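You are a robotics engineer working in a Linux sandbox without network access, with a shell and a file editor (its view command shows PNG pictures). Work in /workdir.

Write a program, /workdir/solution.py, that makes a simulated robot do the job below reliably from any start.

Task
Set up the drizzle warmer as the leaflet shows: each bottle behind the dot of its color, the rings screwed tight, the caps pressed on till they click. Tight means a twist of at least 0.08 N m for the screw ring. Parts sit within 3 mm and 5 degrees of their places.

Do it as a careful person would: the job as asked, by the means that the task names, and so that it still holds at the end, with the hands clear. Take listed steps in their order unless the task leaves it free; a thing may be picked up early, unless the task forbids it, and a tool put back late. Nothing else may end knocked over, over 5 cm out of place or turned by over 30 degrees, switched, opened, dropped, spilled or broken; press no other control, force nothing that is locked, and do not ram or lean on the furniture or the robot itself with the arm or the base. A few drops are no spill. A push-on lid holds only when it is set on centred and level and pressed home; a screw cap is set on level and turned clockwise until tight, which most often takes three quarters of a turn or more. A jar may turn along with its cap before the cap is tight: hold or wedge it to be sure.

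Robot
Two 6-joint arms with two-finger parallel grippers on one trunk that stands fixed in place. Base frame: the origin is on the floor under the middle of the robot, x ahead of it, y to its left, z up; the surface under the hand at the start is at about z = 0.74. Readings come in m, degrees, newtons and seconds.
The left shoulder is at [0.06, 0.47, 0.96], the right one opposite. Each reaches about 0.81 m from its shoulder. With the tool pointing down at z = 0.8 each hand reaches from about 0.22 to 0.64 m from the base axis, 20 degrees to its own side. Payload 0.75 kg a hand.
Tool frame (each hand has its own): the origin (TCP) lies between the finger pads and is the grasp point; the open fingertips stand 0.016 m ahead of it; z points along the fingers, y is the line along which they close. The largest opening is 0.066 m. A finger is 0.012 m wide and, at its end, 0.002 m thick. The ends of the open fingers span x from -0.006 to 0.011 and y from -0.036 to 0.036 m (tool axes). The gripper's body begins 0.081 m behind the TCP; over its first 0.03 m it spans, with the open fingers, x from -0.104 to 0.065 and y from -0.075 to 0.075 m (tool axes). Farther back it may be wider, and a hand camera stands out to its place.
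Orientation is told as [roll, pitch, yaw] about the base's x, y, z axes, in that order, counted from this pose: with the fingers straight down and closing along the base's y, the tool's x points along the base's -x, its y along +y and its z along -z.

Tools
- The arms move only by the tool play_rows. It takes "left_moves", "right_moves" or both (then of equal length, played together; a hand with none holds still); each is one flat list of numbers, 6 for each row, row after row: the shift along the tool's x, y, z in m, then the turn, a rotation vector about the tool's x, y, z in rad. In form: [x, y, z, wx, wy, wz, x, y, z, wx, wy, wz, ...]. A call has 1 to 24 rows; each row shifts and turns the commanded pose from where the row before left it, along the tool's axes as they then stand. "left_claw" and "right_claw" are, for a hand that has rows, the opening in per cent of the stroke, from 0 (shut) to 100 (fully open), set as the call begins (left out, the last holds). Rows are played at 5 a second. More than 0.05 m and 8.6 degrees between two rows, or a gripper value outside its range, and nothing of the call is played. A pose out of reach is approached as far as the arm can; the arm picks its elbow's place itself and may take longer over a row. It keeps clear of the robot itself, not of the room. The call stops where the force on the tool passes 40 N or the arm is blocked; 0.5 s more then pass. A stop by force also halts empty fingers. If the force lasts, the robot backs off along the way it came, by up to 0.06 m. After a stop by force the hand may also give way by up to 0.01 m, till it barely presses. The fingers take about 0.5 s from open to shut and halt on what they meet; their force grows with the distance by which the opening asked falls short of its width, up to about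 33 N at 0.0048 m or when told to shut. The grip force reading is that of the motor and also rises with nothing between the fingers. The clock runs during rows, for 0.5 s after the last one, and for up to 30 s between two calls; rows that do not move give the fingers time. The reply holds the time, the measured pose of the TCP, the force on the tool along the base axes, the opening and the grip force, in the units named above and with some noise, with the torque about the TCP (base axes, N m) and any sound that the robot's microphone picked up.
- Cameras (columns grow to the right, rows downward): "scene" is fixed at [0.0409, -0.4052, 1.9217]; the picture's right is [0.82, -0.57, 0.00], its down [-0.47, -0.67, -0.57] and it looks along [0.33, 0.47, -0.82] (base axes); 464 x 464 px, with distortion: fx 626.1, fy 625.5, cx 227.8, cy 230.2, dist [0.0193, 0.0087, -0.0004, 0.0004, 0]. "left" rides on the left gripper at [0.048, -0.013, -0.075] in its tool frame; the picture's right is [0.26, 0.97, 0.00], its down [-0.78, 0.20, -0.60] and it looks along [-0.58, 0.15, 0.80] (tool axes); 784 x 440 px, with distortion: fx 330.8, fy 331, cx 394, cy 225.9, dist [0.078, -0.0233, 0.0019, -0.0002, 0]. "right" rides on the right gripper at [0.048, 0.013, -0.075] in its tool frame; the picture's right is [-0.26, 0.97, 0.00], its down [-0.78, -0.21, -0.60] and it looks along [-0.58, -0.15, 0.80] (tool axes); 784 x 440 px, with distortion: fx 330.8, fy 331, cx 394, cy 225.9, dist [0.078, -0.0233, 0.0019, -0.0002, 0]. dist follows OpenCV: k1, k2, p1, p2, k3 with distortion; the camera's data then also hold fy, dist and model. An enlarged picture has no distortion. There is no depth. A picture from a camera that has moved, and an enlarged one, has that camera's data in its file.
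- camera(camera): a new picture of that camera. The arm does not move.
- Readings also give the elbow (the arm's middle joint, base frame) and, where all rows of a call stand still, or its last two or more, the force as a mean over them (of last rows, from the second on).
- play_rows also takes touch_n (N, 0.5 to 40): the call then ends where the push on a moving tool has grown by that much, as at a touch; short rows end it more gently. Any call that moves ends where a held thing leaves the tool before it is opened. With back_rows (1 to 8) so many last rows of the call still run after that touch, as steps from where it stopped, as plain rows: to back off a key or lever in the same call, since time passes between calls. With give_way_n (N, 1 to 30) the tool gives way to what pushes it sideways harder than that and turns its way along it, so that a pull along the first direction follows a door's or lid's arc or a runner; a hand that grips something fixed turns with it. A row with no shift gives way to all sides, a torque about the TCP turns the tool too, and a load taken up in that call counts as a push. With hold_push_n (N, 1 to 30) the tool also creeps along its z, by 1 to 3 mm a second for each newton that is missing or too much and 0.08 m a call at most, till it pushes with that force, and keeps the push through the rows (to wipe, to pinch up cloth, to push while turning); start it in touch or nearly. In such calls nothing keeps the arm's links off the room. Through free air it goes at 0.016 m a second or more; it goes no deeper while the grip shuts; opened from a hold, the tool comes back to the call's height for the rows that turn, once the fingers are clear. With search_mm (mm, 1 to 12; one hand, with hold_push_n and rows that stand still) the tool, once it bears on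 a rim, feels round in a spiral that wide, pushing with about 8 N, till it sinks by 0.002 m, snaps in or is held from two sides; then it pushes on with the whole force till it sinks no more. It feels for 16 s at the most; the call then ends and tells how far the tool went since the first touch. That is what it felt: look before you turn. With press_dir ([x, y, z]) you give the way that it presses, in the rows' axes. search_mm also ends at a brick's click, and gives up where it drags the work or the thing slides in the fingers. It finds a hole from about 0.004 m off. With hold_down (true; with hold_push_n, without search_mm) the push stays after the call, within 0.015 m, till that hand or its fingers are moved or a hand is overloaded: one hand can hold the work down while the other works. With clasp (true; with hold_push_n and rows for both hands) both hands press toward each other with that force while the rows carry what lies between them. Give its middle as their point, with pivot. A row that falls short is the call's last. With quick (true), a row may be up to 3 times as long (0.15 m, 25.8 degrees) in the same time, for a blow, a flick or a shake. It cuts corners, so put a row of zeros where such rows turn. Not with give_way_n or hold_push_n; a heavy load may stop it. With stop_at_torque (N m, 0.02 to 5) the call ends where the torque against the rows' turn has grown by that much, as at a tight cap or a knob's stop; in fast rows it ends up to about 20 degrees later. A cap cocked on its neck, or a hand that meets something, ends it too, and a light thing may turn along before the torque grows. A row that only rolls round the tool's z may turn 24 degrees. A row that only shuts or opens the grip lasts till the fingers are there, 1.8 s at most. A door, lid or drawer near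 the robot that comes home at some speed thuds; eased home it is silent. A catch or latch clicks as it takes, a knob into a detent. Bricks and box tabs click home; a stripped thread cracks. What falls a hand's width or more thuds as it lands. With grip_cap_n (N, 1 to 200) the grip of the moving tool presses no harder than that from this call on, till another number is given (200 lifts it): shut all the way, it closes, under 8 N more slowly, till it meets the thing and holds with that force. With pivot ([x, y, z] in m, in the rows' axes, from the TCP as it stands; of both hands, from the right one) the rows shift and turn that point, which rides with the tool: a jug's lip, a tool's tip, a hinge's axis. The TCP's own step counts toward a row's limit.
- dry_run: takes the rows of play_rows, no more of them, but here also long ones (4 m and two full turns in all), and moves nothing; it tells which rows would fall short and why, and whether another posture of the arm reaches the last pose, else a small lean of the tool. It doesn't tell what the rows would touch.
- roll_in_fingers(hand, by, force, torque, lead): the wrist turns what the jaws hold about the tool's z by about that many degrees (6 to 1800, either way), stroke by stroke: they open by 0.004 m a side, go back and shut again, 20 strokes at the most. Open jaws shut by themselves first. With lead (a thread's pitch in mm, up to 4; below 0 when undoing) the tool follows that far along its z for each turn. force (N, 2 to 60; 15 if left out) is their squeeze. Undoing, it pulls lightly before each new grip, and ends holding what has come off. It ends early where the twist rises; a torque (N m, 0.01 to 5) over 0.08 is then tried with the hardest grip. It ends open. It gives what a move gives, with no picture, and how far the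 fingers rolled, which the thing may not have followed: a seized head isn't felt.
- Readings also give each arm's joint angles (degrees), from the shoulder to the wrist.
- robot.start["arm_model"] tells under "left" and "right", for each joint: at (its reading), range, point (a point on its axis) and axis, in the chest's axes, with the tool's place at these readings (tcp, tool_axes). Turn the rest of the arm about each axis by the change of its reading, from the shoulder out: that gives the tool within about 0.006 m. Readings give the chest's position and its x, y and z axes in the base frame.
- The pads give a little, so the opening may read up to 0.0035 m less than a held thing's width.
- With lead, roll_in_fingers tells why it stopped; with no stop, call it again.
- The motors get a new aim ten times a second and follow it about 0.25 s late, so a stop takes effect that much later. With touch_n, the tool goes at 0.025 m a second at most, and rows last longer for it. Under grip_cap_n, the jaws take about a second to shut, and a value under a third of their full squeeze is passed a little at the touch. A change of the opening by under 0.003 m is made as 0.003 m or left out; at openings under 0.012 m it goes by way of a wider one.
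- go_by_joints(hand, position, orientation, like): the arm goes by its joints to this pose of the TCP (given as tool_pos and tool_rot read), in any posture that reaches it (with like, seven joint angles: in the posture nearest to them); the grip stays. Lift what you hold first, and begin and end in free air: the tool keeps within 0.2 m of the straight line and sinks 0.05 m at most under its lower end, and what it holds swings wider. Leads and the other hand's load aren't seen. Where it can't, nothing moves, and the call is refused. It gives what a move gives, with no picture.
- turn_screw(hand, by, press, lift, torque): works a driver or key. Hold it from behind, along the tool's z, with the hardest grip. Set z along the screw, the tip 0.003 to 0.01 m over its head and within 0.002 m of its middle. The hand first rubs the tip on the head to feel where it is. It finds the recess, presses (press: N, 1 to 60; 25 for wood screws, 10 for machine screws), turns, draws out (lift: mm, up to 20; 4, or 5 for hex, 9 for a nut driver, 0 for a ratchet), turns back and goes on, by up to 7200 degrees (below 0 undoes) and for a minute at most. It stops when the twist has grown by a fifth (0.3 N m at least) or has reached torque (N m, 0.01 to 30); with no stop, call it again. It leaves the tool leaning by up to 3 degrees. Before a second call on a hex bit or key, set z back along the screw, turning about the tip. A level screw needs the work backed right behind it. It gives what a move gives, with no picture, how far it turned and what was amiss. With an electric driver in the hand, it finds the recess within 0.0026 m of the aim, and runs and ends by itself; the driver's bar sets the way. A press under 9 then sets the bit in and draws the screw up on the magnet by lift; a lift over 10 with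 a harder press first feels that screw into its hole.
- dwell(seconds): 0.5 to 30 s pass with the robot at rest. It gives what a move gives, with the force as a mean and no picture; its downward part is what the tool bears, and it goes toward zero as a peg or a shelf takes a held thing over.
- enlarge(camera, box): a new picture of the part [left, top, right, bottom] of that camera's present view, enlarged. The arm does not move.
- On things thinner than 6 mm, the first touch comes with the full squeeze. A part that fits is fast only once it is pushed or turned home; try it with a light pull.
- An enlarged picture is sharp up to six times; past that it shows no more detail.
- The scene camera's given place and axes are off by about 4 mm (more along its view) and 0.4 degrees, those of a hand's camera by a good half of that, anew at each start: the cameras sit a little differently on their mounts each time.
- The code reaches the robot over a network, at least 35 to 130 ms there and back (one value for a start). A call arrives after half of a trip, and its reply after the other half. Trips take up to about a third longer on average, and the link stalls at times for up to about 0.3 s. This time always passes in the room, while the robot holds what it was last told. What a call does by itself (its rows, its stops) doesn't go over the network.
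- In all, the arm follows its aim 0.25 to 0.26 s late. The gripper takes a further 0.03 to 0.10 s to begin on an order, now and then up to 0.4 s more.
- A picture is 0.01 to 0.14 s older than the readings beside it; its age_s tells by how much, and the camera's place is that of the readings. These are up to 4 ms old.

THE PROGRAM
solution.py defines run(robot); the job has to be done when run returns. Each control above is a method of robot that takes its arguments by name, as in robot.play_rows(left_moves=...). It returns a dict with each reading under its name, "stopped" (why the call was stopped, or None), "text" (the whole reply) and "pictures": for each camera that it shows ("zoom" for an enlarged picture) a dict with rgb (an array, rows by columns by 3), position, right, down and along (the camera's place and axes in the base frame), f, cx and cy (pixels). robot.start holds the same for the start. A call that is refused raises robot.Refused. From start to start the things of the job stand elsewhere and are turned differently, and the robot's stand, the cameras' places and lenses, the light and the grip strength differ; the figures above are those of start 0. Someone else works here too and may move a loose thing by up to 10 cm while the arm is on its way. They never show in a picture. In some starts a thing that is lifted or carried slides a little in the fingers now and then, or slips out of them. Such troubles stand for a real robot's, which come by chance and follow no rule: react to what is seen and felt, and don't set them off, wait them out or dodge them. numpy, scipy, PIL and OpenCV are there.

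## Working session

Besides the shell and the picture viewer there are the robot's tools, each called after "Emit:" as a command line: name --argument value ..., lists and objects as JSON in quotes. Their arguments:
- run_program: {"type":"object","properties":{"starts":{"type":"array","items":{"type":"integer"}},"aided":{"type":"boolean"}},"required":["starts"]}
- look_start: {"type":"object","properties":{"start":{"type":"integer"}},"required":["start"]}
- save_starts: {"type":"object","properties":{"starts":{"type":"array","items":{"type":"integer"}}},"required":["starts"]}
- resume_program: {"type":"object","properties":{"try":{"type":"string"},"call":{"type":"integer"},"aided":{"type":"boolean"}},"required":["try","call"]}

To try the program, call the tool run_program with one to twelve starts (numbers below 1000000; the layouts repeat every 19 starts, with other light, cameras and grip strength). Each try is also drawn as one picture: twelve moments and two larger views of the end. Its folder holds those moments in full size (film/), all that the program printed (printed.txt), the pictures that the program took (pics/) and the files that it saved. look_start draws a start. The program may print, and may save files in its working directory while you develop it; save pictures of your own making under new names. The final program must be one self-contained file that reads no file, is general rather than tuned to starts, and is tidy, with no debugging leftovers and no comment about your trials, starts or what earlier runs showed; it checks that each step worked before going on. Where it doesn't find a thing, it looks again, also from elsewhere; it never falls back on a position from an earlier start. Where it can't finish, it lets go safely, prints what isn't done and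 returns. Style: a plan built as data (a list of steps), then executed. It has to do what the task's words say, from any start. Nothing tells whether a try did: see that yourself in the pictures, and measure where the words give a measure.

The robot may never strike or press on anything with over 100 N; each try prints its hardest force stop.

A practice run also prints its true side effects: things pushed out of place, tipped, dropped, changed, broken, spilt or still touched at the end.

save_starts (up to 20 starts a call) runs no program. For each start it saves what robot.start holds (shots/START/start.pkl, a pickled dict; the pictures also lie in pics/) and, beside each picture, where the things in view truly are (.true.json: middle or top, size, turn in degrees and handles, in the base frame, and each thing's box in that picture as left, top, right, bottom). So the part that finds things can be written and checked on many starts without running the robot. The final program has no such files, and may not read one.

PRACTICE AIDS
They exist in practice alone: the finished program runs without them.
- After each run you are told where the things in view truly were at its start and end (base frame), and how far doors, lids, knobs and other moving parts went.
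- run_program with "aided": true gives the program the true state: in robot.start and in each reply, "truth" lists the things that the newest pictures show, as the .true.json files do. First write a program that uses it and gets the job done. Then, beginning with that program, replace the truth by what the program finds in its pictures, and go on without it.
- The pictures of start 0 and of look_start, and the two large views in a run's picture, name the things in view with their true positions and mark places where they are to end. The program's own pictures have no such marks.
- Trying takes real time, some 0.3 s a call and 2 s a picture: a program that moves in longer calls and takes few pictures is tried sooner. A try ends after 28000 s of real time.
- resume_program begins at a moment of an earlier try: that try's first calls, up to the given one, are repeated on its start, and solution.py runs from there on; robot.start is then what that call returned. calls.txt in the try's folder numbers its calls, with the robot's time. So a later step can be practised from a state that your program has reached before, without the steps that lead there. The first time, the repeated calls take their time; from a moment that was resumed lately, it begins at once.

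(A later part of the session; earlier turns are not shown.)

View /workdir/runs/078_start579/film.png

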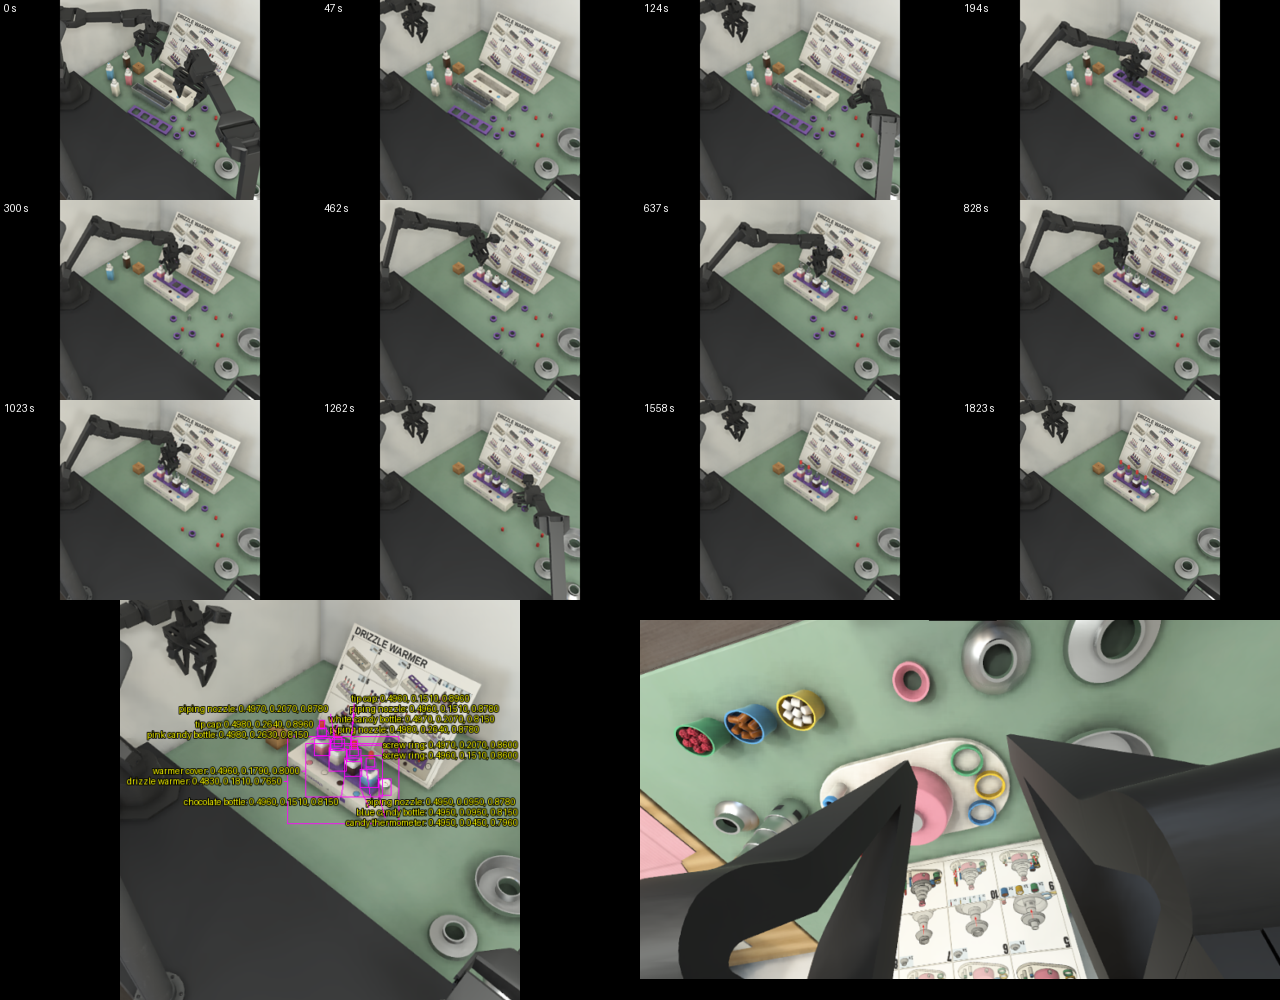

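Emit:
run_program --starts '[587,588,570,572,585]'

```text
start 587: the program ran to its end; ended at 1793 s after 1459 calls; force stops 0; side effects: none; picture: runs/079_start587/film.png
truly, at the start (base frame, m): drizzle warmer middle [0.483, 0.211, 0.765], turned -90.0 degrees; warmer liner middle [0.358, 0.179, 0.763], turned -90.0 degrees; warmer cover middle [0.26, 0.203, 0.746], turned 93.0 degrees; pink candy bottle middle [0.384, 0.387, 0.795], turned 141.0 degrees; piping nozzle middle [0.268, 0.041, 0.756], turned -5.0 degrees; white candy bottle middle [0.272, 0.393, 0.795], turned -75.0 degrees; piping nozzle middle [0.344, -0.034, 0.756], turned 88.0 degrees; chocolate bottle middle [0.427, 0.489, 0.795], turned -88.0 degrees; piping nozzle middle [0.45, -0.006, 0.756], turned -141.0 degrees; blue candy bottle middle [0.257, 0.482, 0.795], turned -93.0 degrees; piping nozzle middle [0.296, -0.031, 0.756], turned 3.0 degrees; candy thermometer middle [0.473, 0.562, 0.749], turned -60.0 degrees; screw ring middle [0.258, -0.086, 0.747], turned -123.0 degrees; tip cap middle [0.244, -0.155, 0.747], turned -177.0 degrees; screw ring middle [0.352, -0.104, 0.747], turned -80.0 degrees; tip cap middle [0.317, -0.158, 0.747], turned 175.0 degrees
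truly, at the end (base frame, m): drizzle warmer middle [0.483, 0.211, 0.765], turned -91.0 degrees; warmer liner middle [0.497, 0.21, 0.779], turned -91.0 degrees; warmer cover middle [0.497, 0.21, 0.8], turned 89.0 degrees; pink candy bottle middle [0.498, 0.293, 0.815], turned 89.0 degrees; piping nozzle middle [0.498, 0.293, 0.878], turned 11.0 degrees; white candy bottle middle [0.497, 0.237, 0.815], turned -91.0 degrees; piping nozzle middle [0.496, 0.182, 0.878], turned 120.0 degrees; chocolate bottle middle [0.496, 0.182, 0.815], turned -91.0 degrees; piping nozzle middle [0.495, 0.127, 0.878], turned -121.0 degrees; blue candy bottle middle [0.495, 0.127, 0.815], turned -89.0 degrees; piping nozzle middle [0.497, 0.237, 0.878], turned 35.0 degrees; candy thermometer middle [0.496, 0.075, 0.796], turned 133.0 degrees; screw ring middle [0.498, 0.293, 0.86], turned 155.0 degrees; tip cap middle [0.495, 0.127, 0.896], turned -76.0 degrees; screw ring middle [0.497, 0.237, 0.86], turned -45.0 degrees; tip cap middle [0.496, 0.182, 0.896], turned -30.0 degrees
The warmer is set up.

start 588: the program ran to its end; ended at 1997 s after 1640 calls; force stops 0; side effects: none; picture: runs/079_start588/film.png
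truly, at the start (base frame, m): drizzle warmer middle [0.524, 0.22, 0.765], turned -94.0 degrees; warmer liner middle [0.403, 0.234, 0.763], turned -92.0 degrees; warmer cover middle [0.308, 0.229, 0.746], turned -88.0 degrees; pink candy bottle middle [0.447, 0.409, 0.795], turned 87.0 degrees; piping nozzle middle [0.372, 0.023, 0.756], turned -7.0 degrees; white candy bottle middle [0.377, 0.419, 0.795], turned -94.0 degrees; piping nozzle middle [0.589, -0.051, 0.756], turned -97.0 degrees; chocolate bottle middle [0.437, 0.485, 0.795], turned -98.0 degrees; piping nozzle middle [0.341, -0.153, 0.756], turned -136.0 degrees; blue candy bottle middle [0.39, 0.567, 0.795], turned -112.0 degrees; piping nozzle middle [0.43, 0.017, 0.756], turned -31.0 degrees; candy thermometer middle [0.299, 0.434, 0.749], turned -168.0 degrees; screw ring middle [0.318, 0.001, 0.747], turned -91.0 degrees; tip cap middle [0.324, -0.067, 0.749], turned -118.0 degrees; screw ring middle [0.416, -0.041, 0.747], turned -82.0 degrees; tip cap middle [0.514, -0.132, 0.749], turned -88.0 degrees
truly, at the end (base frame, m): drizzle warmer middle [0.523, 0.22, 0.765], turned -94.0 degrees; warmer liner middle [0.537, 0.219, 0.779], turned -94.0 degrees; warmer cover middle [0.537, 0.219, 0.8], turned -94.0 degrees; pink candy bottle middle [0.543, 0.302, 0.815], turned 86.0 degrees; piping nozzle middle [0.544, 0.302, 0.878], turned 25.0 degrees; white candy bottle middle [0.539, 0.246, 0.815], turned -94.0 degrees; piping nozzle middle [0.53, 0.136, 0.878], turned 85.0 degrees; chocolate bottle middle [0.536, 0.19, 0.815], turned -94.0 degrees; blue candy bottle middle [0.53, 0.135, 0.815], turned 178.0 degrees; piping nozzle middle [0.539, 0.246, 0.878], turned 0.0 degrees; candy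 thermometer middle [0.528, 0.084, 0.796], turned 55.0 degrees; screw ring middle [0.543, 0.302, 0.86], turned -76.0 degrees; screw ring middle [0.539, 0.246, 0.86], turned -58.0 degrees; screw ring middle [0.536, 0.19, 0.86], turned 32.0 degrees; screw ring middle [0.53, 0.135, 0.86], turned -28.0 degrees; tip cap middle [0.53, 0.136, 0.896], turned 4.0 degrees
cover onto the liner: the cover slipped out of the fingers
bottle behind dot 1: the bottle slid down between the fingers
nozzle onto bottle 4: the fingers did not get down beside the nozzle
cap pressed onto bottle 4: the cap is not where it was
The warmer is set up.

start 570: the program ran to its end; ended at 1864 s after 1469 calls; force stops 0; side effects: none; picture: runs/079_start570/film.png
truly, at the start (base frame, m): drizzle warmer middle [0.533, 0.28, 0.765], turned -90.0 degrees; warmer liner middle [0.406, 0.298, 0.763], turned 91.0 degrees; warmer cover middle [0.308, 0.291, 0.746], turned -91.0 degrees; pink candy bottle middle [0.397, 0.503, 0.795], turned -53.0 degrees; piping nozzle middle [0.581, -0.103, 0.756], turned -163.0 degrees; white candy bottle middle [0.336, 0.449, 0.795], turned 175.0 degrees; piping nozzle middle [0.366, -0.089, 0.756], turned -1.0 degrees; chocolate bottle middle [0.438, 0.562, 0.795], turned -93.0 degrees; piping nozzle middle [0.634, 0.34, 0.756], turned 118.0 degrees; blue candy bottle middle [0.306, 0.578, 0.795], turned -100.0 degrees; piping nozzle middle [0.311, 0.139, 0.756], turned 145.0 degrees; candy thermometer middle [0.43, 0.65, 0.749], turned 52.0 degrees; screw ring middle [0.393, 0.077, 0.747], turned -114.0 degrees; tip cap middle [0.414, -0.004, 0.749], turned -55.0 degrees; screw ring middle [0.389, 0.142, 0.747], turned -68.0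 degrees; tip cap middle [0.295, -0.022, 0.749], turned -92.0 degrees
truly, at the end (base frame, m): drizzle warmer middle [0.533, 0.281, 0.765], turned -90.0 degrees; warmer liner middle [0.546, 0.28, 0.779], turned 89.0 degrees; warmer cover middle [0.547, 0.28, 0.8], turned -91.0 degrees; pink candy bottle middle [0.547, 0.364, 0.815], turned -90.0 degrees; piping nozzle middle [0.547, 0.196, 0.878], turned -141.0 degrees; white candy bottle middle [0.547, 0.308, 0.815], turned 180.0 degrees; piping nozzle middle [0.547, 0.308, 0.878], turned 43.0 degrees; chocolate bottle middle [0.546, 0.252, 0.815], turned 179.0 degrees; piping nozzle middle [0.546, 0.252, 0.878], turned 65.0 degrees; blue candy bottle middle [0.547, 0.196, 0.815], turned 180.0 degrees; piping nozzle middle [0.547, 0.364, 0.878], turned 180.0 degrees; candy thermometer middle [0.545, 0.145, 0.796], turned 111.0 degrees; screw ring middle [0.547, 0.308, 0.86], turned -102.0 degrees; tip cap middle [0.547, 0.308, 0.896], turned -34.0 degrees; screw ring middle [0.547, 0.364, 0.86], turned -62.0 degrees; tip cap middle [0.547, 0.364, 0.896], turned -39.0 degrees
cap pressed onto bottle 4: the cap is not where it was
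The warmer is set up.

start 572: the program ran to its end; ended at 2792 s after 2057 calls; force stops 0; side effects: none; picture: runs/079_start572/film.png
truly, at the start (base frame, m): drizzle warmer middle [0.611, 0.173, 0.765], turned -103.0 degrees; warmer liner middle [0.474, 0.207, 0.763], turned -93.0 degrees; warmer cover middle [0.361, 0.216, 0.746], turned -84.0 degrees; pink candy bottle middle [0.512, 0.404, 0.795], turned -82.0 degrees; piping nozzle middle [0.544, -0.175, 0.756], turned 97.0 degrees; white candy bottle middle [0.416, 0.409, 0.795], turned -77.0 degrees; piping nozzle middle [0.329, -0.038, 0.756], turned 142.0 degrees; chocolate bottle middle [0.457, 0.471, 0.795], turned -85.0 degrees; piping nozzle middle [0.443, 0.052, 0.756], turned -176.0 degrees; blue candy bottle middle [0.338, 0.392, 0.795], turned -88.0 degrees; piping nozzle middle [0.652, -0.077, 0.756], turned -81.0 degrees; candy thermometer middle [0.43, 0.535, 0.749], turned -72.0 degrees; screw ring middle [0.357, 0.022, 0.747], turned -79.0 degrees; tip cap middle [0.486, -0.209, 0.749], turned -74.0 degrees; screw ring middle [0.414, -0.035, 0.747], turned -79.0 degrees; tip cap middle [0.448, -0.17, 0.749], turned -90.0 degrees
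truly, at the end (base frame, m): drizzle warmer middle [0.611, 0.174, 0.765], turned -103.0 degrees; warmer liner middle [0.624, 0.171, 0.779], turned -103.0 degrees; warmer cover middle [0.624, 0.171, 0.8], turned -103.0 degrees; pink candy bottle middle [0.643, 0.253, 0.815], turned -103.0 degrees; piping nozzle middle [0.619, 0.153, 0.879], turned 151.0 degrees; white candy bottle middle [0.631, 0.198, 0.815], turned -104.0 degrees; piping nozzle middle [0.631, 0.198, 0.878], turned 170.0 degrees; chocolate bottle middle [0.617, 0.145, 0.816], turned -103.0 degrees; piping nozzle middle [0.643, 0.253, 0.878], turned -131.0 degrees; blue candy bottle middle [0.605, 0.09, 0.815], turned -11.0 degrees; piping nozzle middle [0.604, 0.09, 0.878], turned -100.0 degrees; candy thermometer middle [0.595, 0.038, 0.796], turned 99.0 degrees; screw ring middle [0.643, 0.253, 0.86], turned -61.0 degrees; tip cap middle [0.631, 0.198, 0.896], turned -6.0 degrees; screw ring middle [0.631, 0.198, 0.86], turned -58.0 degrees; tip cap middle [0.643, 0.253, 0.896], turned -38.0 degrees
bottle behind dot 4: the bottle slid down between the fingers
The warmer is set up.

start 585: the program ran to its end; ended at 780 s after 642 calls; force stops 0; side effects: none; picture: runs/079_start585/film.png
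truly, at the start (base frame, m): drizzle warmer middle [0.62, 0.199, 0.765], turned -80.0 degrees; warmer liner middle [0.477, 0.127, 0.763], turned -80.0 degrees; warmer cover middle [0.386, 0.117, 0.746], turned -90.0 degrees; pink candy bottle middle [0.494, 0.369, 0.795], turned -79.0 degrees; piping nozzle middle [0.572, -0.194, 0.756], turned 138.0 degrees; white candy bottle middle [0.342, 0.339, 0.795], turned -23.0 degrees; piping nozzle middle [0.586, -0.04, 0.756], turned -52.0 degrees; chocolate bottle middle [0.494, 0.519, 0.795], turned -119.0 degrees; piping nozzle middle [0.394, -0.032, 0.756], turned 96.0 degrees; blue candy bottle middle [0.36, 0.478, 0.795], turned -52.0 degrees; piping nozzle middle [0.363, -0.21, 0.756], turned 8.0 degrees; candy thermometer middle [0.688, 0.469, 0.749], turned 65.0 degrees; screw ring middle [0.371, -0.1, 0.747], turned -68.0 degrees; tip cap middle [0.456, -0.112, 0.749], turned -89.0 degrees; screw ring middle [0.455, -0.059, 0.747], turned -97.0 degrees; tip cap middle [0.498, -0.208, 0.749], turned -101.0 degrees
truly, at the end (base frame, m): drizzle warmer middle [0.62, 0.199, 0.765], turned -80.0 degrees; warmer liner middle [0.634, 0.2, 0.779], turned -80.0 degrees; warmer cover middle [0.635, 0.2, 0.8], turned -80.0 degrees; pink candy bottle middle [0.62, 0.283, 0.815], turned -80.0 degrees; piping nozzle middle [0.572, -0.194, 0.756], turned 138.0 degrees; white candy bottle middle [0.629, 0.228, 0.815], turned -80.0 degrees; piping nozzle middle [0.586, -0.04, 0.756], turned -52.0 degrees; chocolate bottle middle [0.431, 0.564, 0.758], turned -125.0 degrees; piping nozzle middle [0.394, -0.032, 0.756], turned 96.0 degrees; blue candy bottle middle [0.649, 0.116, 0.815], turned -170.0 degrees; piping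 nozzle middle [0.431, -0.22, 0.756], turned 8.0 degrees; candy thermometer middle [0.688, 0.469, 0.749], turned 65.0 degrees; screw ring middle [0.371, -0.1, 0.747], turned -68.0 degrees; tip cap middle [0.456, -0.112, 0.749], turned -89.0 degrees; screw ring middle [0.455, -0.059, 0.747], turned -97.0 degrees; tip cap middle [0.498, -0.208, 0.749], turned -101.0 degrees
cover onto the liner: the cover slipped out of the fingers
bottle behind dot 3: the bottle slipped out of the fingers
bottle behind dot 3: the fingers did not close on the bottle
bottle behind dot 3: the fingers did not close on the bottle
bottle behind dot 3: the fingers did not close on the bottle
bottle behind dot 3: the fingers did not close on the bottle
bottle behind dot 3: the fingers did not close on the bottle
Not done: bottle behind dot 3; nozzle onto bottle 1; nozzle onto bottle 2; nozzle onto bottle 3; nozzle onto bottle 4; ring screwed tight on bottle 1; ring screwed tight on bottle 2; ring screwed tight on bottle 3; ring screwed tight on bottle 4; cap pressed onto bottle 1; cap pressed onto bottle 2; cap pressed onto bottle 3; cap pressed onto bottle 4; thermometer into its hole
```

View /workdir/runs/079_start585/film.png

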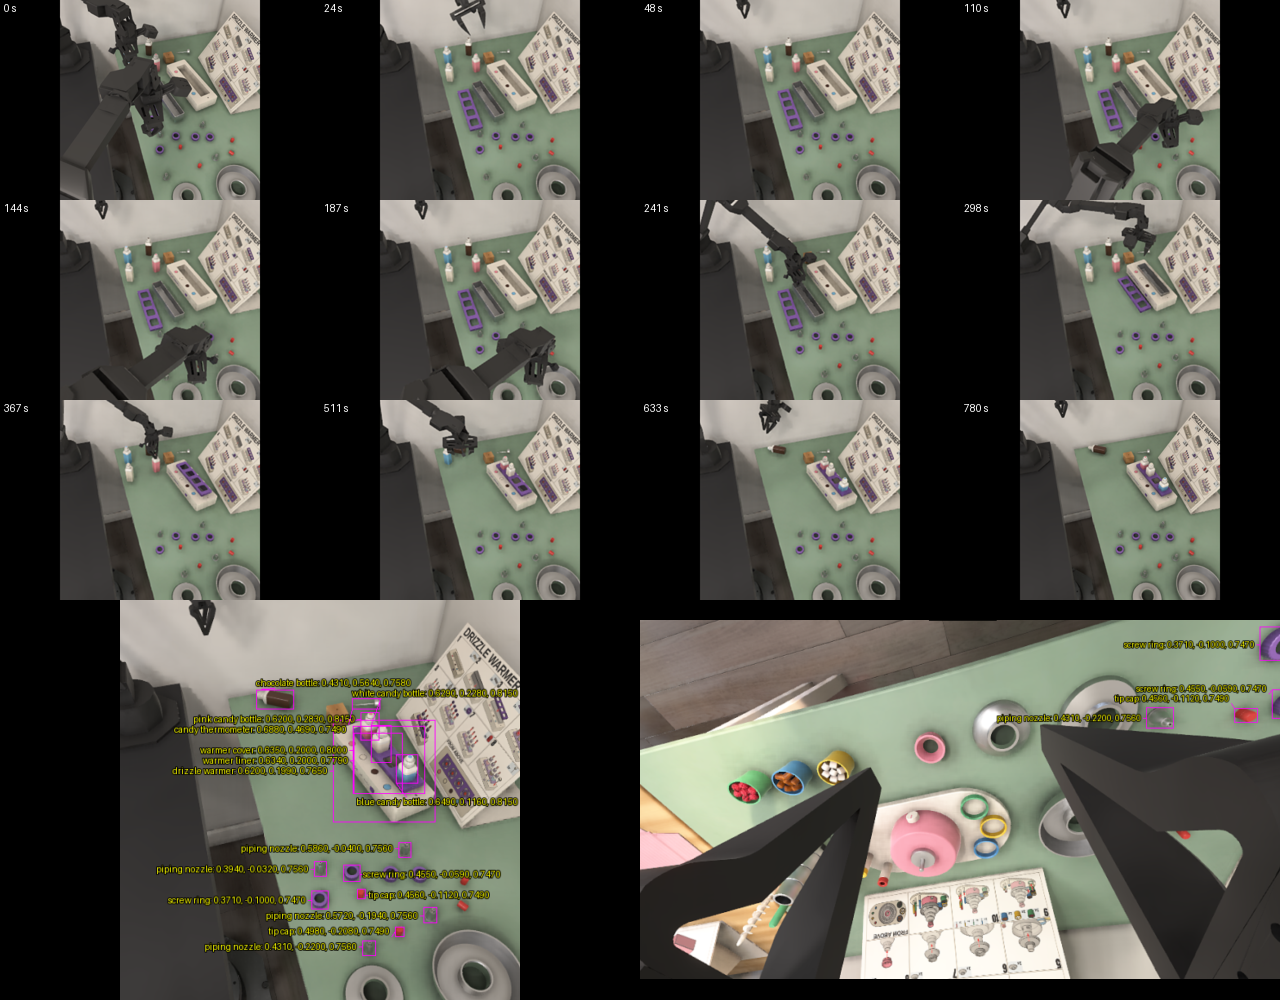

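View /workdir/runs/079_start572/film.png

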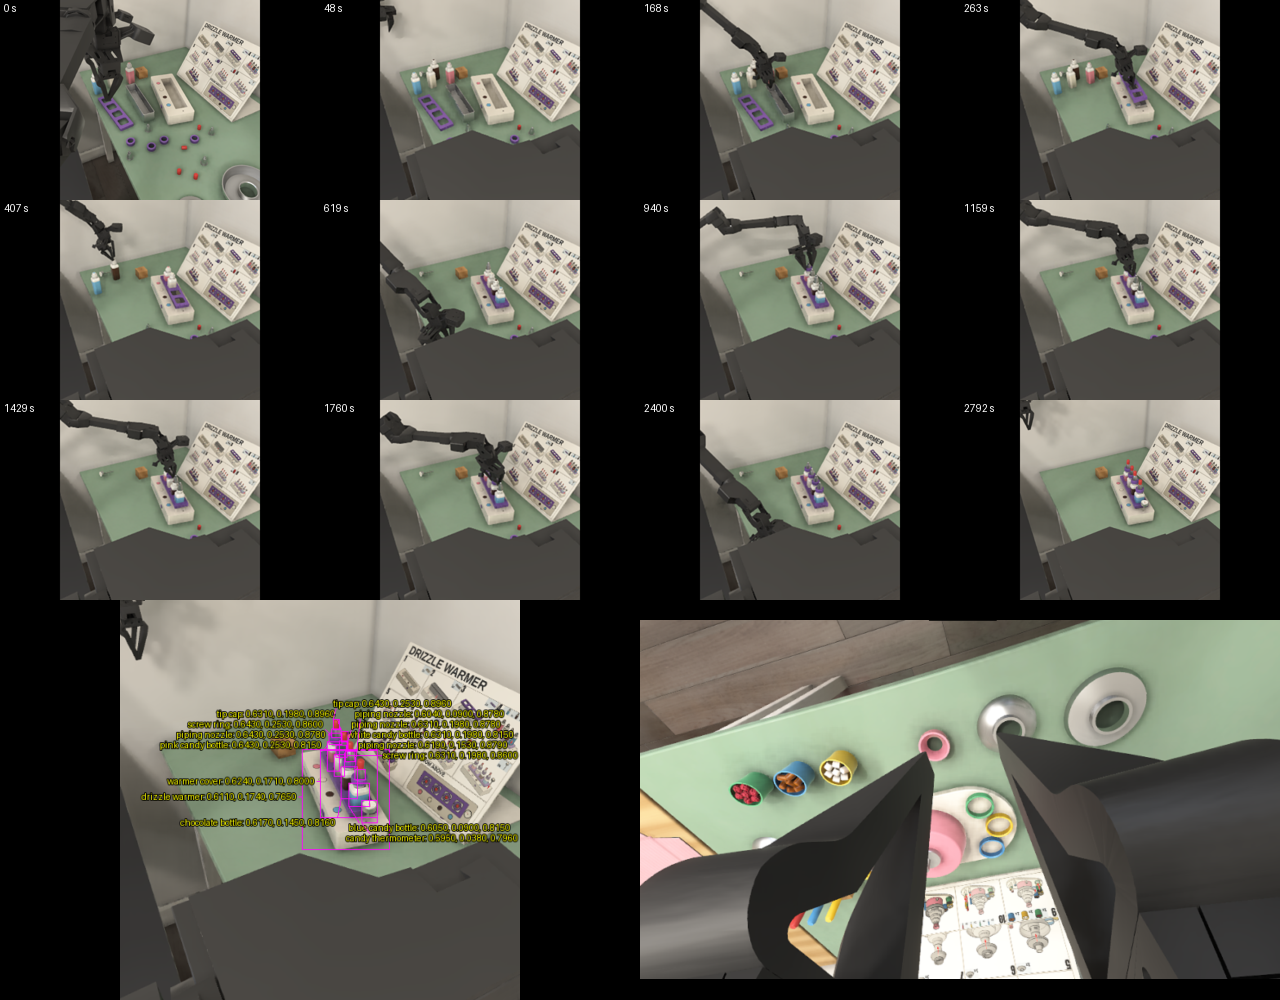

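```bash
cd /workdir && wc -l src/*.py && ls exp | head -80 && ls runs/079_start585 runs/079_start585/pics | tail -60
```

```text
    29 src/00_head.py
    84 src/10_geom.py
    76 src/20_kin.py
    95 src/25_view.py
   257 src/26_shape.py
   164 src/27_parts.py
   309 src/30_arm.py
   162 src/40_calib.py
   109 src/45_map.py
   260 src/46_find.py
    92 src/50_terrain.py
    96 src/55_route.py
   344 src/60_world.py
   171 src/65_handling.py
   549 src/70_job.py
    56 src/90_run.py
  2853 total
ba.py
base.py
boxfit.py
cal0.py
calall.py
crop.py
design.py
dev.py
ed.py
f1.py
f2.py
f3.py
h1.py
h2.py
h3.py
h4.py
h5.py
h6.py
hough.py
kit.py
lay.py
lay2.py
m1.py
m2.py
m_pics.py
model.py
mount.py
noise.py
odd.py
pl.sh
plan_all.sh
quant.py
refit.py
sh.py
sheet.py
st_top.py
st_top2.py
stat.py
sum.sh
t3.py
t_all.py
t_cal.py
t_cal2.py
t_cap.py
t_cap2.py
t_clut.py
t_find.py
t_hard.py
t_l2.py
t_lin.py
t_lin2.py
t_lin3.py
t_lin4.py
t_lin5.py
t_map.py
t_mem.py
t_n32.py
t_nod.py
t_plan.py
t_push.py
t_ring136.py
t_roll.py
t_s2.py
t_slant2.py
t_small.py
t_state.py
t_stray.py
t_sv.py
t_th.py
t_th2.py
x_dbg.py
x_geo.py
x_lin.py
x_mot.py
x_noz.py
x_q.py
x_r.py
x_ring.py
x_short.py
x_stale.py
470_zoom.json
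470_zoom.png
475_zoom.json
475_zoom.png
480_zoom.json
480_zoom.png
486_left.json
486_left.png
498_left.json
498_left.png
500_left.json
500_left.png
527_zoom.json
527_zoom.png
530_zoom.json
530_zoom.png
533_zoom.json
533_zoom.png
539_zoom.json
539_zoom.png
559_zoom.json
559_zoom.png
563_zoom.json
563_zoom.png
567_zoom.json
567_zoom.png
570_zoom.json
570_zoom.png
576_left.json
576_left.png
591_zoom.json
591_zoom.png
595_zoom.json
595_zoom.png
599_zoom.json
599_zoom.png
602_zoom.json
602_zoom.png
607_zoom.json
607_zoom.png
628_zoom.json
628_zoom.png
632_zoom.json
632_zoom.png
636_zoom.json
636_zoom.png
640_zoom.json
640_zoom.png
644_zoom.json
644_zoom.png
659_zoom.json
659_zoom.png
663_zoom.json
663_zoom.png
667_zoom.json
667_zoom.png
670_zoom.json
670_zoom.png
676_left.json
676_left.png
```

```bash
cd /workdir && sed -n 1,300p src/70_job.py
```

```text
# ---------------------------------------------------------------------------------------------
# The steps of the job
# ---------------------------------------------------------------------------------------------

SEATS = {"cover": [(0, COVER_SEAT)], "bottle": [(x, BOTTLE_SEAT) for x in SLOT_X],
         "cap": [(x, BOTTLE_SEAT + CAP_SEAT) for x in SLOT_X], "ring": [(x, BOTTLE_SEAT + RING_SEAT) for x in SLOT_X]}
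LINER_TOP, NECK_TOP, NOZZLE_TOP = LINER_SEAT + 46 * MM, BOTTLE.height, NOZZLE_SEAT + NOZZLE.height
PROBE_MOUTH = flat(PROBE_HOLE[0] * MM, PROBE_HOLE[1] * MM, WARMER_TOP)
NECK, SPOUT = Shape(*BOTTLE.lofts[1:]), Shape(*NOZZLE.lofts[1:])
MOUTH = Shape(Loft([(20, 8), (50, 8)], at=PROBE_HOLE), WARMER.lofts[2])
# Where to aim, in mm along and across the hand, when an insertion has missed.
FEELING_ROUND = [(0, 0), (0, 0), (1.2, 0), (-1.2, 0), (0, 1.2)]
PECKS = [[(0, 0), (2.5, 0), (-2.5, 0)], [(0, 2.2), (0, -2.2), (0, 0)], [(5, 0), (-5, 0), (2.5, 2.5)],
         [(-2.5, -2.5), (2.5, -2.5), (-2.5, 2.5)]]
# How far a boxy part is pushed into its first corner (mm, along and across), try by try.
CORNER_PUSHES = [(1.2, 2), (2.2, 2.5), (1.2, 2), (0.4, 3), (3, 2)]
BOTTLE_PUSHES = [(1.5, 1.5), (1.5, 1.5), (2.5, 2.5), (0.7, 0.7)]
RING_GRIP, SNUG, TIGHT, HARDEST_PUSH = 17, 0.066, 0.11, 34
SWING_STEP, SLOW_STEP, BOTTLE_PLAY = np.array([5, 3, 7]) * DEG
LOOSE_TURNING, FULL_TURNING, MOST_TURNING = np.array([850, 1150, 2000]) * DEG


def raised(pose, height):
    return pose @ frame(Z * height)


def hover(world, arm, pose):
    """Holds the part above a pose, so that the camera sees past it to what lies there."""
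    tool = arm.load.tool_for(pose)
    step = -tool[:3, :3] @ [18 * MM, 0, 30 * MM]
    world.travel(arm, shifted(tool, np.r_[step[:2], max(step[2], 28 * MM)]))


def tip_in(arm, rim, half, tilts, way, push, deep, end):
    """Brings a boxy part into (way 1) or over (way -1) a rim: one corner first, then the rest.

    `rim` is the part's pose with its foot level with the rim; the other arguments are in mm and degrees.
    At the end of the arm's reach the part keeps some of its tilt.
    """
    load, sides = arm.load, np.sign((arm.shoulder - rim[:3, 3]) @ rim[:3, :2])
    corner = np.r_[sides * half, 0] * MM
    pitch, roll = rim[:3, 1] * sides[0] * tilts[0] * DEG, -rim[:3, 0] * sides[1] * tilts[1] * DEG

    def tool(spin, toward_corner, height):
        step = np.r_[sides * way * toward_corner, height] * MM
        return load.tool_for(shifted(swung(rim, apply(rim, corner), spin), rim[:3, :3] @ step))

    top = tool(pitch + roll, -3, 16)
    level = next((spin for spin in np.outer(np.arange(6) / 10, roll)
                  if arm.readings_for(tool(spin, 0, -end))[1] < SHOULDER_STOP), 0.6 * roll)
    arm.settle(tool(pitch + roll, -3, 3), top, apply(load.hold, corner), MM)
    arm.drop(tool(pitch + roll, -3, -deep), top)
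    arm.through([tool(spin, np.array(push), -deep) for spin in (pitch + roll, roll, level)])
    arm.through([tool(level, 0, -end)], 4 * MM)


def set_on(arm, pose, deep, aim):
    """Lowers a round part onto a pose, off it by `aim`, and `deep` beyond it."""
    forward = -unit(arm.here[:3, 0] * [1, 1, 0])
    goal = shifted(arm.load.tool_for(pose), np.dot(aim, [forward, np.cross(Z, forward)]) * MM)
    top = shifted(goal, Z * 14 * MM)
    arm.settle(shifted(goal, Z * 3 * MM), top, arm.load.hold[:3, 3])
    arm.drop(shifted(goal, -Z * deep), top)


def press_home(arm, goal):
    """Presses straight down, harder and harder, until a click is heard or the tool slips."""
    before = arm.clicks
    for _ in range(26):
        miss = difference(goal, arm.here)
        free = arm.play([nudged(arm.aim, np.r_[0.7 * miss[:2], -3 * MM, 0.5 * miss[3:]])])
        if arm.clicks > before or not free or arm.push > HARDEST_PUSH or max(miss[2], norm(miss[:2])) > 4 * MM:
            break


def sunk(turned):
    """How far a ring has gone down its thread after being turned that far."""
    return np.minimum(turned / FULL_TURNING, 1) * (RING_START - RING_SEAT)


def short_of(arm, seat):
    """How far the held part is above its seat."""
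    return arm.load.thing.pose[2, 3] - seat[2, 3]


def seated(arm, seat, slack=2.5 * MM):
    """Whether the held part has come down to its seat without giving way between the fingers."""
    if short_of(arm, seat) < slack:
        with contextlib.suppress(Setback):
            check_hold(arm)
    thing = arm.load.thing
    return short_of(arm, seat) < slack and lean_of(thing.pose) < min((slack + MM) / thing.kind.shape.radius, 6 * DEG)


def sits_on(thing, seat):
    """Whether a part stands upright on a seat."""
    shape, gap = thing.kind.shape, thing.pose - seat
    rise = abs(apply(gap, shape.surface[:, [0]] * X)[:, 2]).max()
    return rise < (4 if shape.long else 3) * MM and norm(gap[:2, 3]) < 8 * MM and lean_of(thing.pose) < 5 * DEG


def check_seat(thing, fit, least=SEEN):
    """Counts a part as loose again unless the fit shows it on its seat."""
    seat, thing.pose, thing.lost = thing.pose, fit.pose, fit.support < least * thing.kind.sure
    if thing.lost or not sits_on(thing, seat):
        thing.placed, thing.lost = False, thing.lost or thing.kind.shape.long
        raise Setback(f"the {thing.kind.name} does not sit as it should")
    thing.pose = seat


class Job:
    def __init__(self, robot):
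        self.world = World(robot)
        self.stacks = [{} for _ in SLOT_X]
        self.turned = [0.0 for _ in SLOT_X]

    @property
    def clicks(self):
        return sum(arm.clicks for arm in self.world.arms)

    def one(self, name):
        thing = self.world.all(name)[0]
        if thing.lost:
            self.world.find_again(thing)
        return thing

    def loose(self, name):
        return [thing for thing in self.world.all(name) if not thing.placed]

    def in_place(self, thing, place):
        """Whether a part is at its place on the warmer already: it may have slipped there, or been doubted wrongly."""
        thing.seat = self.one("warmer").pose @ place
        if thing.lost:
            self.world.find_again(thing)
        if sits_on(thing, thing.seat):
            thing.pose, thing.placed = thing.seat, True
        return thing.placed

    def solids(self, but=()):
        """What may hide some of the warmer and its contents."""
        held = [arm.load.thing for arm in self.world.arms if arm.load]
        return [thing.solid for thing in self.world.things
                if (thing.placed and thing.kind.name != "liner" or thing in held) and thing not in but]

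    def finish(self, arm, seat, slot=None):
        """Lets go of a part that has reached its seat."""
        thing = arm.load.thing
        let_go(arm)
        thing.pose, thing.placed = seat, True
        if slot is not None:
            self.stacks[slot][thing.kind.name] = thing
        return thing

    # -- looking

    def survey(self):
        world = self.world
        views = world.photograph()
        world.take_stock(views)
        for kind in KINDS.values():
            world.things += [Thing(kind, flat(0.4, 0.2, TABLE), 0) for _ in range(kind.count - len(world.all(kind.name)))]
        world.things = [thing for thing in world.things if len(thing.kind.holds) or thing.kind.name == "warmer"
                        or thing.support > thing.kind.sure]
        for thing in sorted(world.things, key=lambda thing: -thing.support):
            if thing.support < thing.kind.sure or thing.kind.name == "cap" and lean_of(thing.pose) > 45 * DEG:
                world.find_again(thing)
        world.match_colours(views)

    def sight(self, thing, view):
        """Fits the warmer or its cover to a view; returns whether it is where it was."""
        fit = Fit(thing.kind.shape, thing.pose, [view], on_table(thing, 1.5), self.solids([thing]))
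        if fit.support > 0.8 * thing.kind.sure:
            self.world.relocate(thing, fit.pose)
        return fit.support > 0.8 * thing.kind.sure

    def sight_from_beside(self, arm, name, pose, offset):
        """Holds the part beside the pose that it is to come to, and looks at it and at what it goes onto."""
        world, thing = self.world, self.one(name)
        hiders = self.solids([thing, arm.load.thing])
        for goal in world.stand_offs(arm, pose, offset, thing, hiders)[:5:2]:
            world.travel(arm, goal)
            view = arm.look()
            check_hold(arm, view if arm.load.thing.kind.shape.long else None)
            if self.sight(thing, view):
                return thing.pose
        self.one("warmer").lost = True
        raise Setback(f"the {name} is not where it was")

    def sight_top(self, slot, view):
        """Finds the top of a bottle, or of the nozzle on it, and returns the bottle's pose."""
        stack = self.stacks[slot]
        own = stack.get("nozzle", stack["bottle"])
        shape = SPOUT if "ring" in stack else NOZZLE if "nozzle" in stack else NECK
        fit = Fit(shape, own.pose, [view], freedoms((1.5, 1.5, 0.2)), self.solids([own, stack["bottle"]]))
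        if fit.support < SEEN * own.kind.sure:
            self.one("warmer").lost = True
            raise Setback(f"the top of bottle {slot + 1} is not where it was")
        step = (fit.pose - own.pose)[:3, 3] * [1, 1, 0]
        for thing in stack.values():
            thing.pose = shifted(thing.pose, step)
        return stack["bottle"].pose

    def aim_at_top(self, arm, slot, level):
        """Looks at the held part and the bottle's top in one picture; returns the bottle's pose."""
        over = raised(self.stacks[slot]["bottle"].pose, level)
        hover(self.world, arm, over)
        view = arm.look(np.vstack([arm.load.thing.points, over[:3, 3] - Z * 15 * MM]), 16 * MM)
        check_hold(arm, view)
        return self.sight_top(slot, view)

    def look_over(self, slot):
        """Looks at a bottle from three sides; returns the fit of every part of its stack, and its yaw."""
        world, stack = self.world, self.stacks[slot]
        bottle, solids = stack["bottle"], self.solids(stack.values()) + [self.one("warmer").solid]
        views = world.examine(apply(bottle.pose, Z * (RING_SEAT + 8 * MM)), 0.04, 3, world.arms[:1])
        fits = {}
        for name, thing in stack.items():
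            freedom = freedoms((1.5, 1.5, 1), (0.5, 0.5, 4)) if thing is bottle else freedoms((1.5, 1.5, 3), (2, 2, 0))
            others = solids + [other.solid for other in stack.values() if other is not thing]
            fits[name] = Fit(thing.kind.shape, thing.pose, views, freedom, others)
            if thing is bottle:
                singles = [Fit(BOTTLE, fits[name].pose, [view], freedoms((0.6, 0.6, 0.6), (0, 0, 3)), others) for view in views]
        yaws = [wrap(yaw_of(fit.pose) - yaw_of(self.one("cover").pose), np.pi / 2) for fit in (fits["bottle"], *singles)]
        return fits, float(np.median(yaws))

    # -- liner, cover and bottles

    def aim_at_warmer(self, arm, level):
        """Looks at the held part and the warmer from beside it, then brings the part over it."""
        warmer = self.sight_from_beside(arm, "warmer", raised(self.one("warmer").pose, level), np.array([-0.11, 0, 0.08]))
        self.world.travel(arm, shifted(arm.load.tool_for(raised(warmer, level)), Z * 0.035))
        return warmer

    def leave_in_well(self, arm, seat):
        """Lets go of the liner or the cover and looks whether it has stayed level on its seat."""
        thing = self.finish(arm, seat)
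        freedom = freedoms((1, 1, 2), (0.5, 1.5, 0.3), seat[:3, :3])
        check_seat(thing, Fit(thing.kind.shape, seat, [arm.look()], freedom))

    def put_liner(self):
        world = self.world
        if self.in_place(world.all("liner")[0], frame(Z * LINER_SEAT)):
            return
        above_seat = raised(self.one("warmer").pose, LINER_SEAT + 12 * MM)
        arm = bring(world, world.all("liner"), above_seat, 0.04, world.all("warmer"))
        for push in CORNER_PUSHES:
            warmer = self.aim_at_warmer(arm, WARMER_TOP)
            rim, seat = raised(warmer, WARMER_TOP), raised(warmer, LINER_SEAT)
            tip_in(arm, rim, (115, 25), (2.5, 10), 1, push, 5, 12)
            tips = apply(arm.load.tool_for(seat), [FINGERTIP + side * Y * STROKE / 2 for side in (1, -1)])
            early = max(TABLE + WARMER_TOP + 2 * MM - tips[:, 2].min(), 0)
            if short_of(arm, rim) < -4 * MM:
                arm.lower(arm.load.tool_for(raised(seat, early or -2 * MM)), arm.load.hold[:3, 3], 6 * MM, 8 * MM)
            if seated(arm, seat, early + 2.5 * MM):
                self.leave_in_well(arm, seat)
                return
            arm.lift(0.05)
        raise Setback("the liner does not go into the well")

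    def put_cover(self):
        world = self.world
        if self.in_place(world.all("cover")[0], frame(Z * COVER_SEAT)):
            return
        arm = bring(world, world.all("cover"), raised(self.one("warmer").pose, COVER_SEAT), 0.03, world.all("liner"))
        for push in CORNER_PUSHES:
            warmer = self.aim_at_warmer(arm, LINER_TOP)
            seat = raised(warmer, COVER_SEAT)
            tip_in(arm, raised(warmer, LINER_TOP), (116, 26), (2, 9), -1, push, 5, 7)
            arm.lower(arm.load.tool_for(raised(seat, -4 * MM)), arm.load.hold[:3, 3], 6 * MM, 8 * MM)
            if seated(arm, seat, 2 * MM):
                self.leave_in_well(arm, seat)
                return
            arm.lift(0.03)
        raise Setback("the cover does not go onto the liner")

    def bottle_seat(self, slot):
        return self.one("cover").pose @ flat(SLOT_X[slot] * MM, 0, BOTTLE_SEAT - COVER_SEAT)

    def clear_parts(self, *coming):
        """Brings forward the small parts that could not be reached once the `coming` ones are in place."""
        world, warmer = self.world, self.one("warmer").pose
        later = [Thing(KINDS[name], warmer @ flat(x * MM, 0, level)) for name in coming for x, level in SEATS[name]]
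        world.find_lost()
        for name in ("nozzle", "ring", "cap", "thermometer"):
            for thing in self.loose(name):
                move = world.clearing_move(thing, later)
                if move and np.isfinite(move.cost):
                    take(world, move)
                    set_down(world, move.arm)

    def put_bottle(self, slot):
        world = self.world
        bottle = self.stacks[slot]["bottle"] = next(bottle for bottle in world.all("bottle") if bottle.slot == slot)
        if self.in_place(bottle, flat(SLOT_X[slot] * MM, 0, BOTTLE_SEAT)):
            return
        arm = bring(world, [bottle], self.bottle_seat(slot), 0.06)
        depth = COVER_SEAT + COVER.height - BOTTLE_SEAT
        for push in BOTTLE_PUSHES:
            self.sight_from_beside(arm, "cover", raised(self.bottle_seat(slot), depth), Z * 0.03)
            seat = self.bottle_seat(slot)
```

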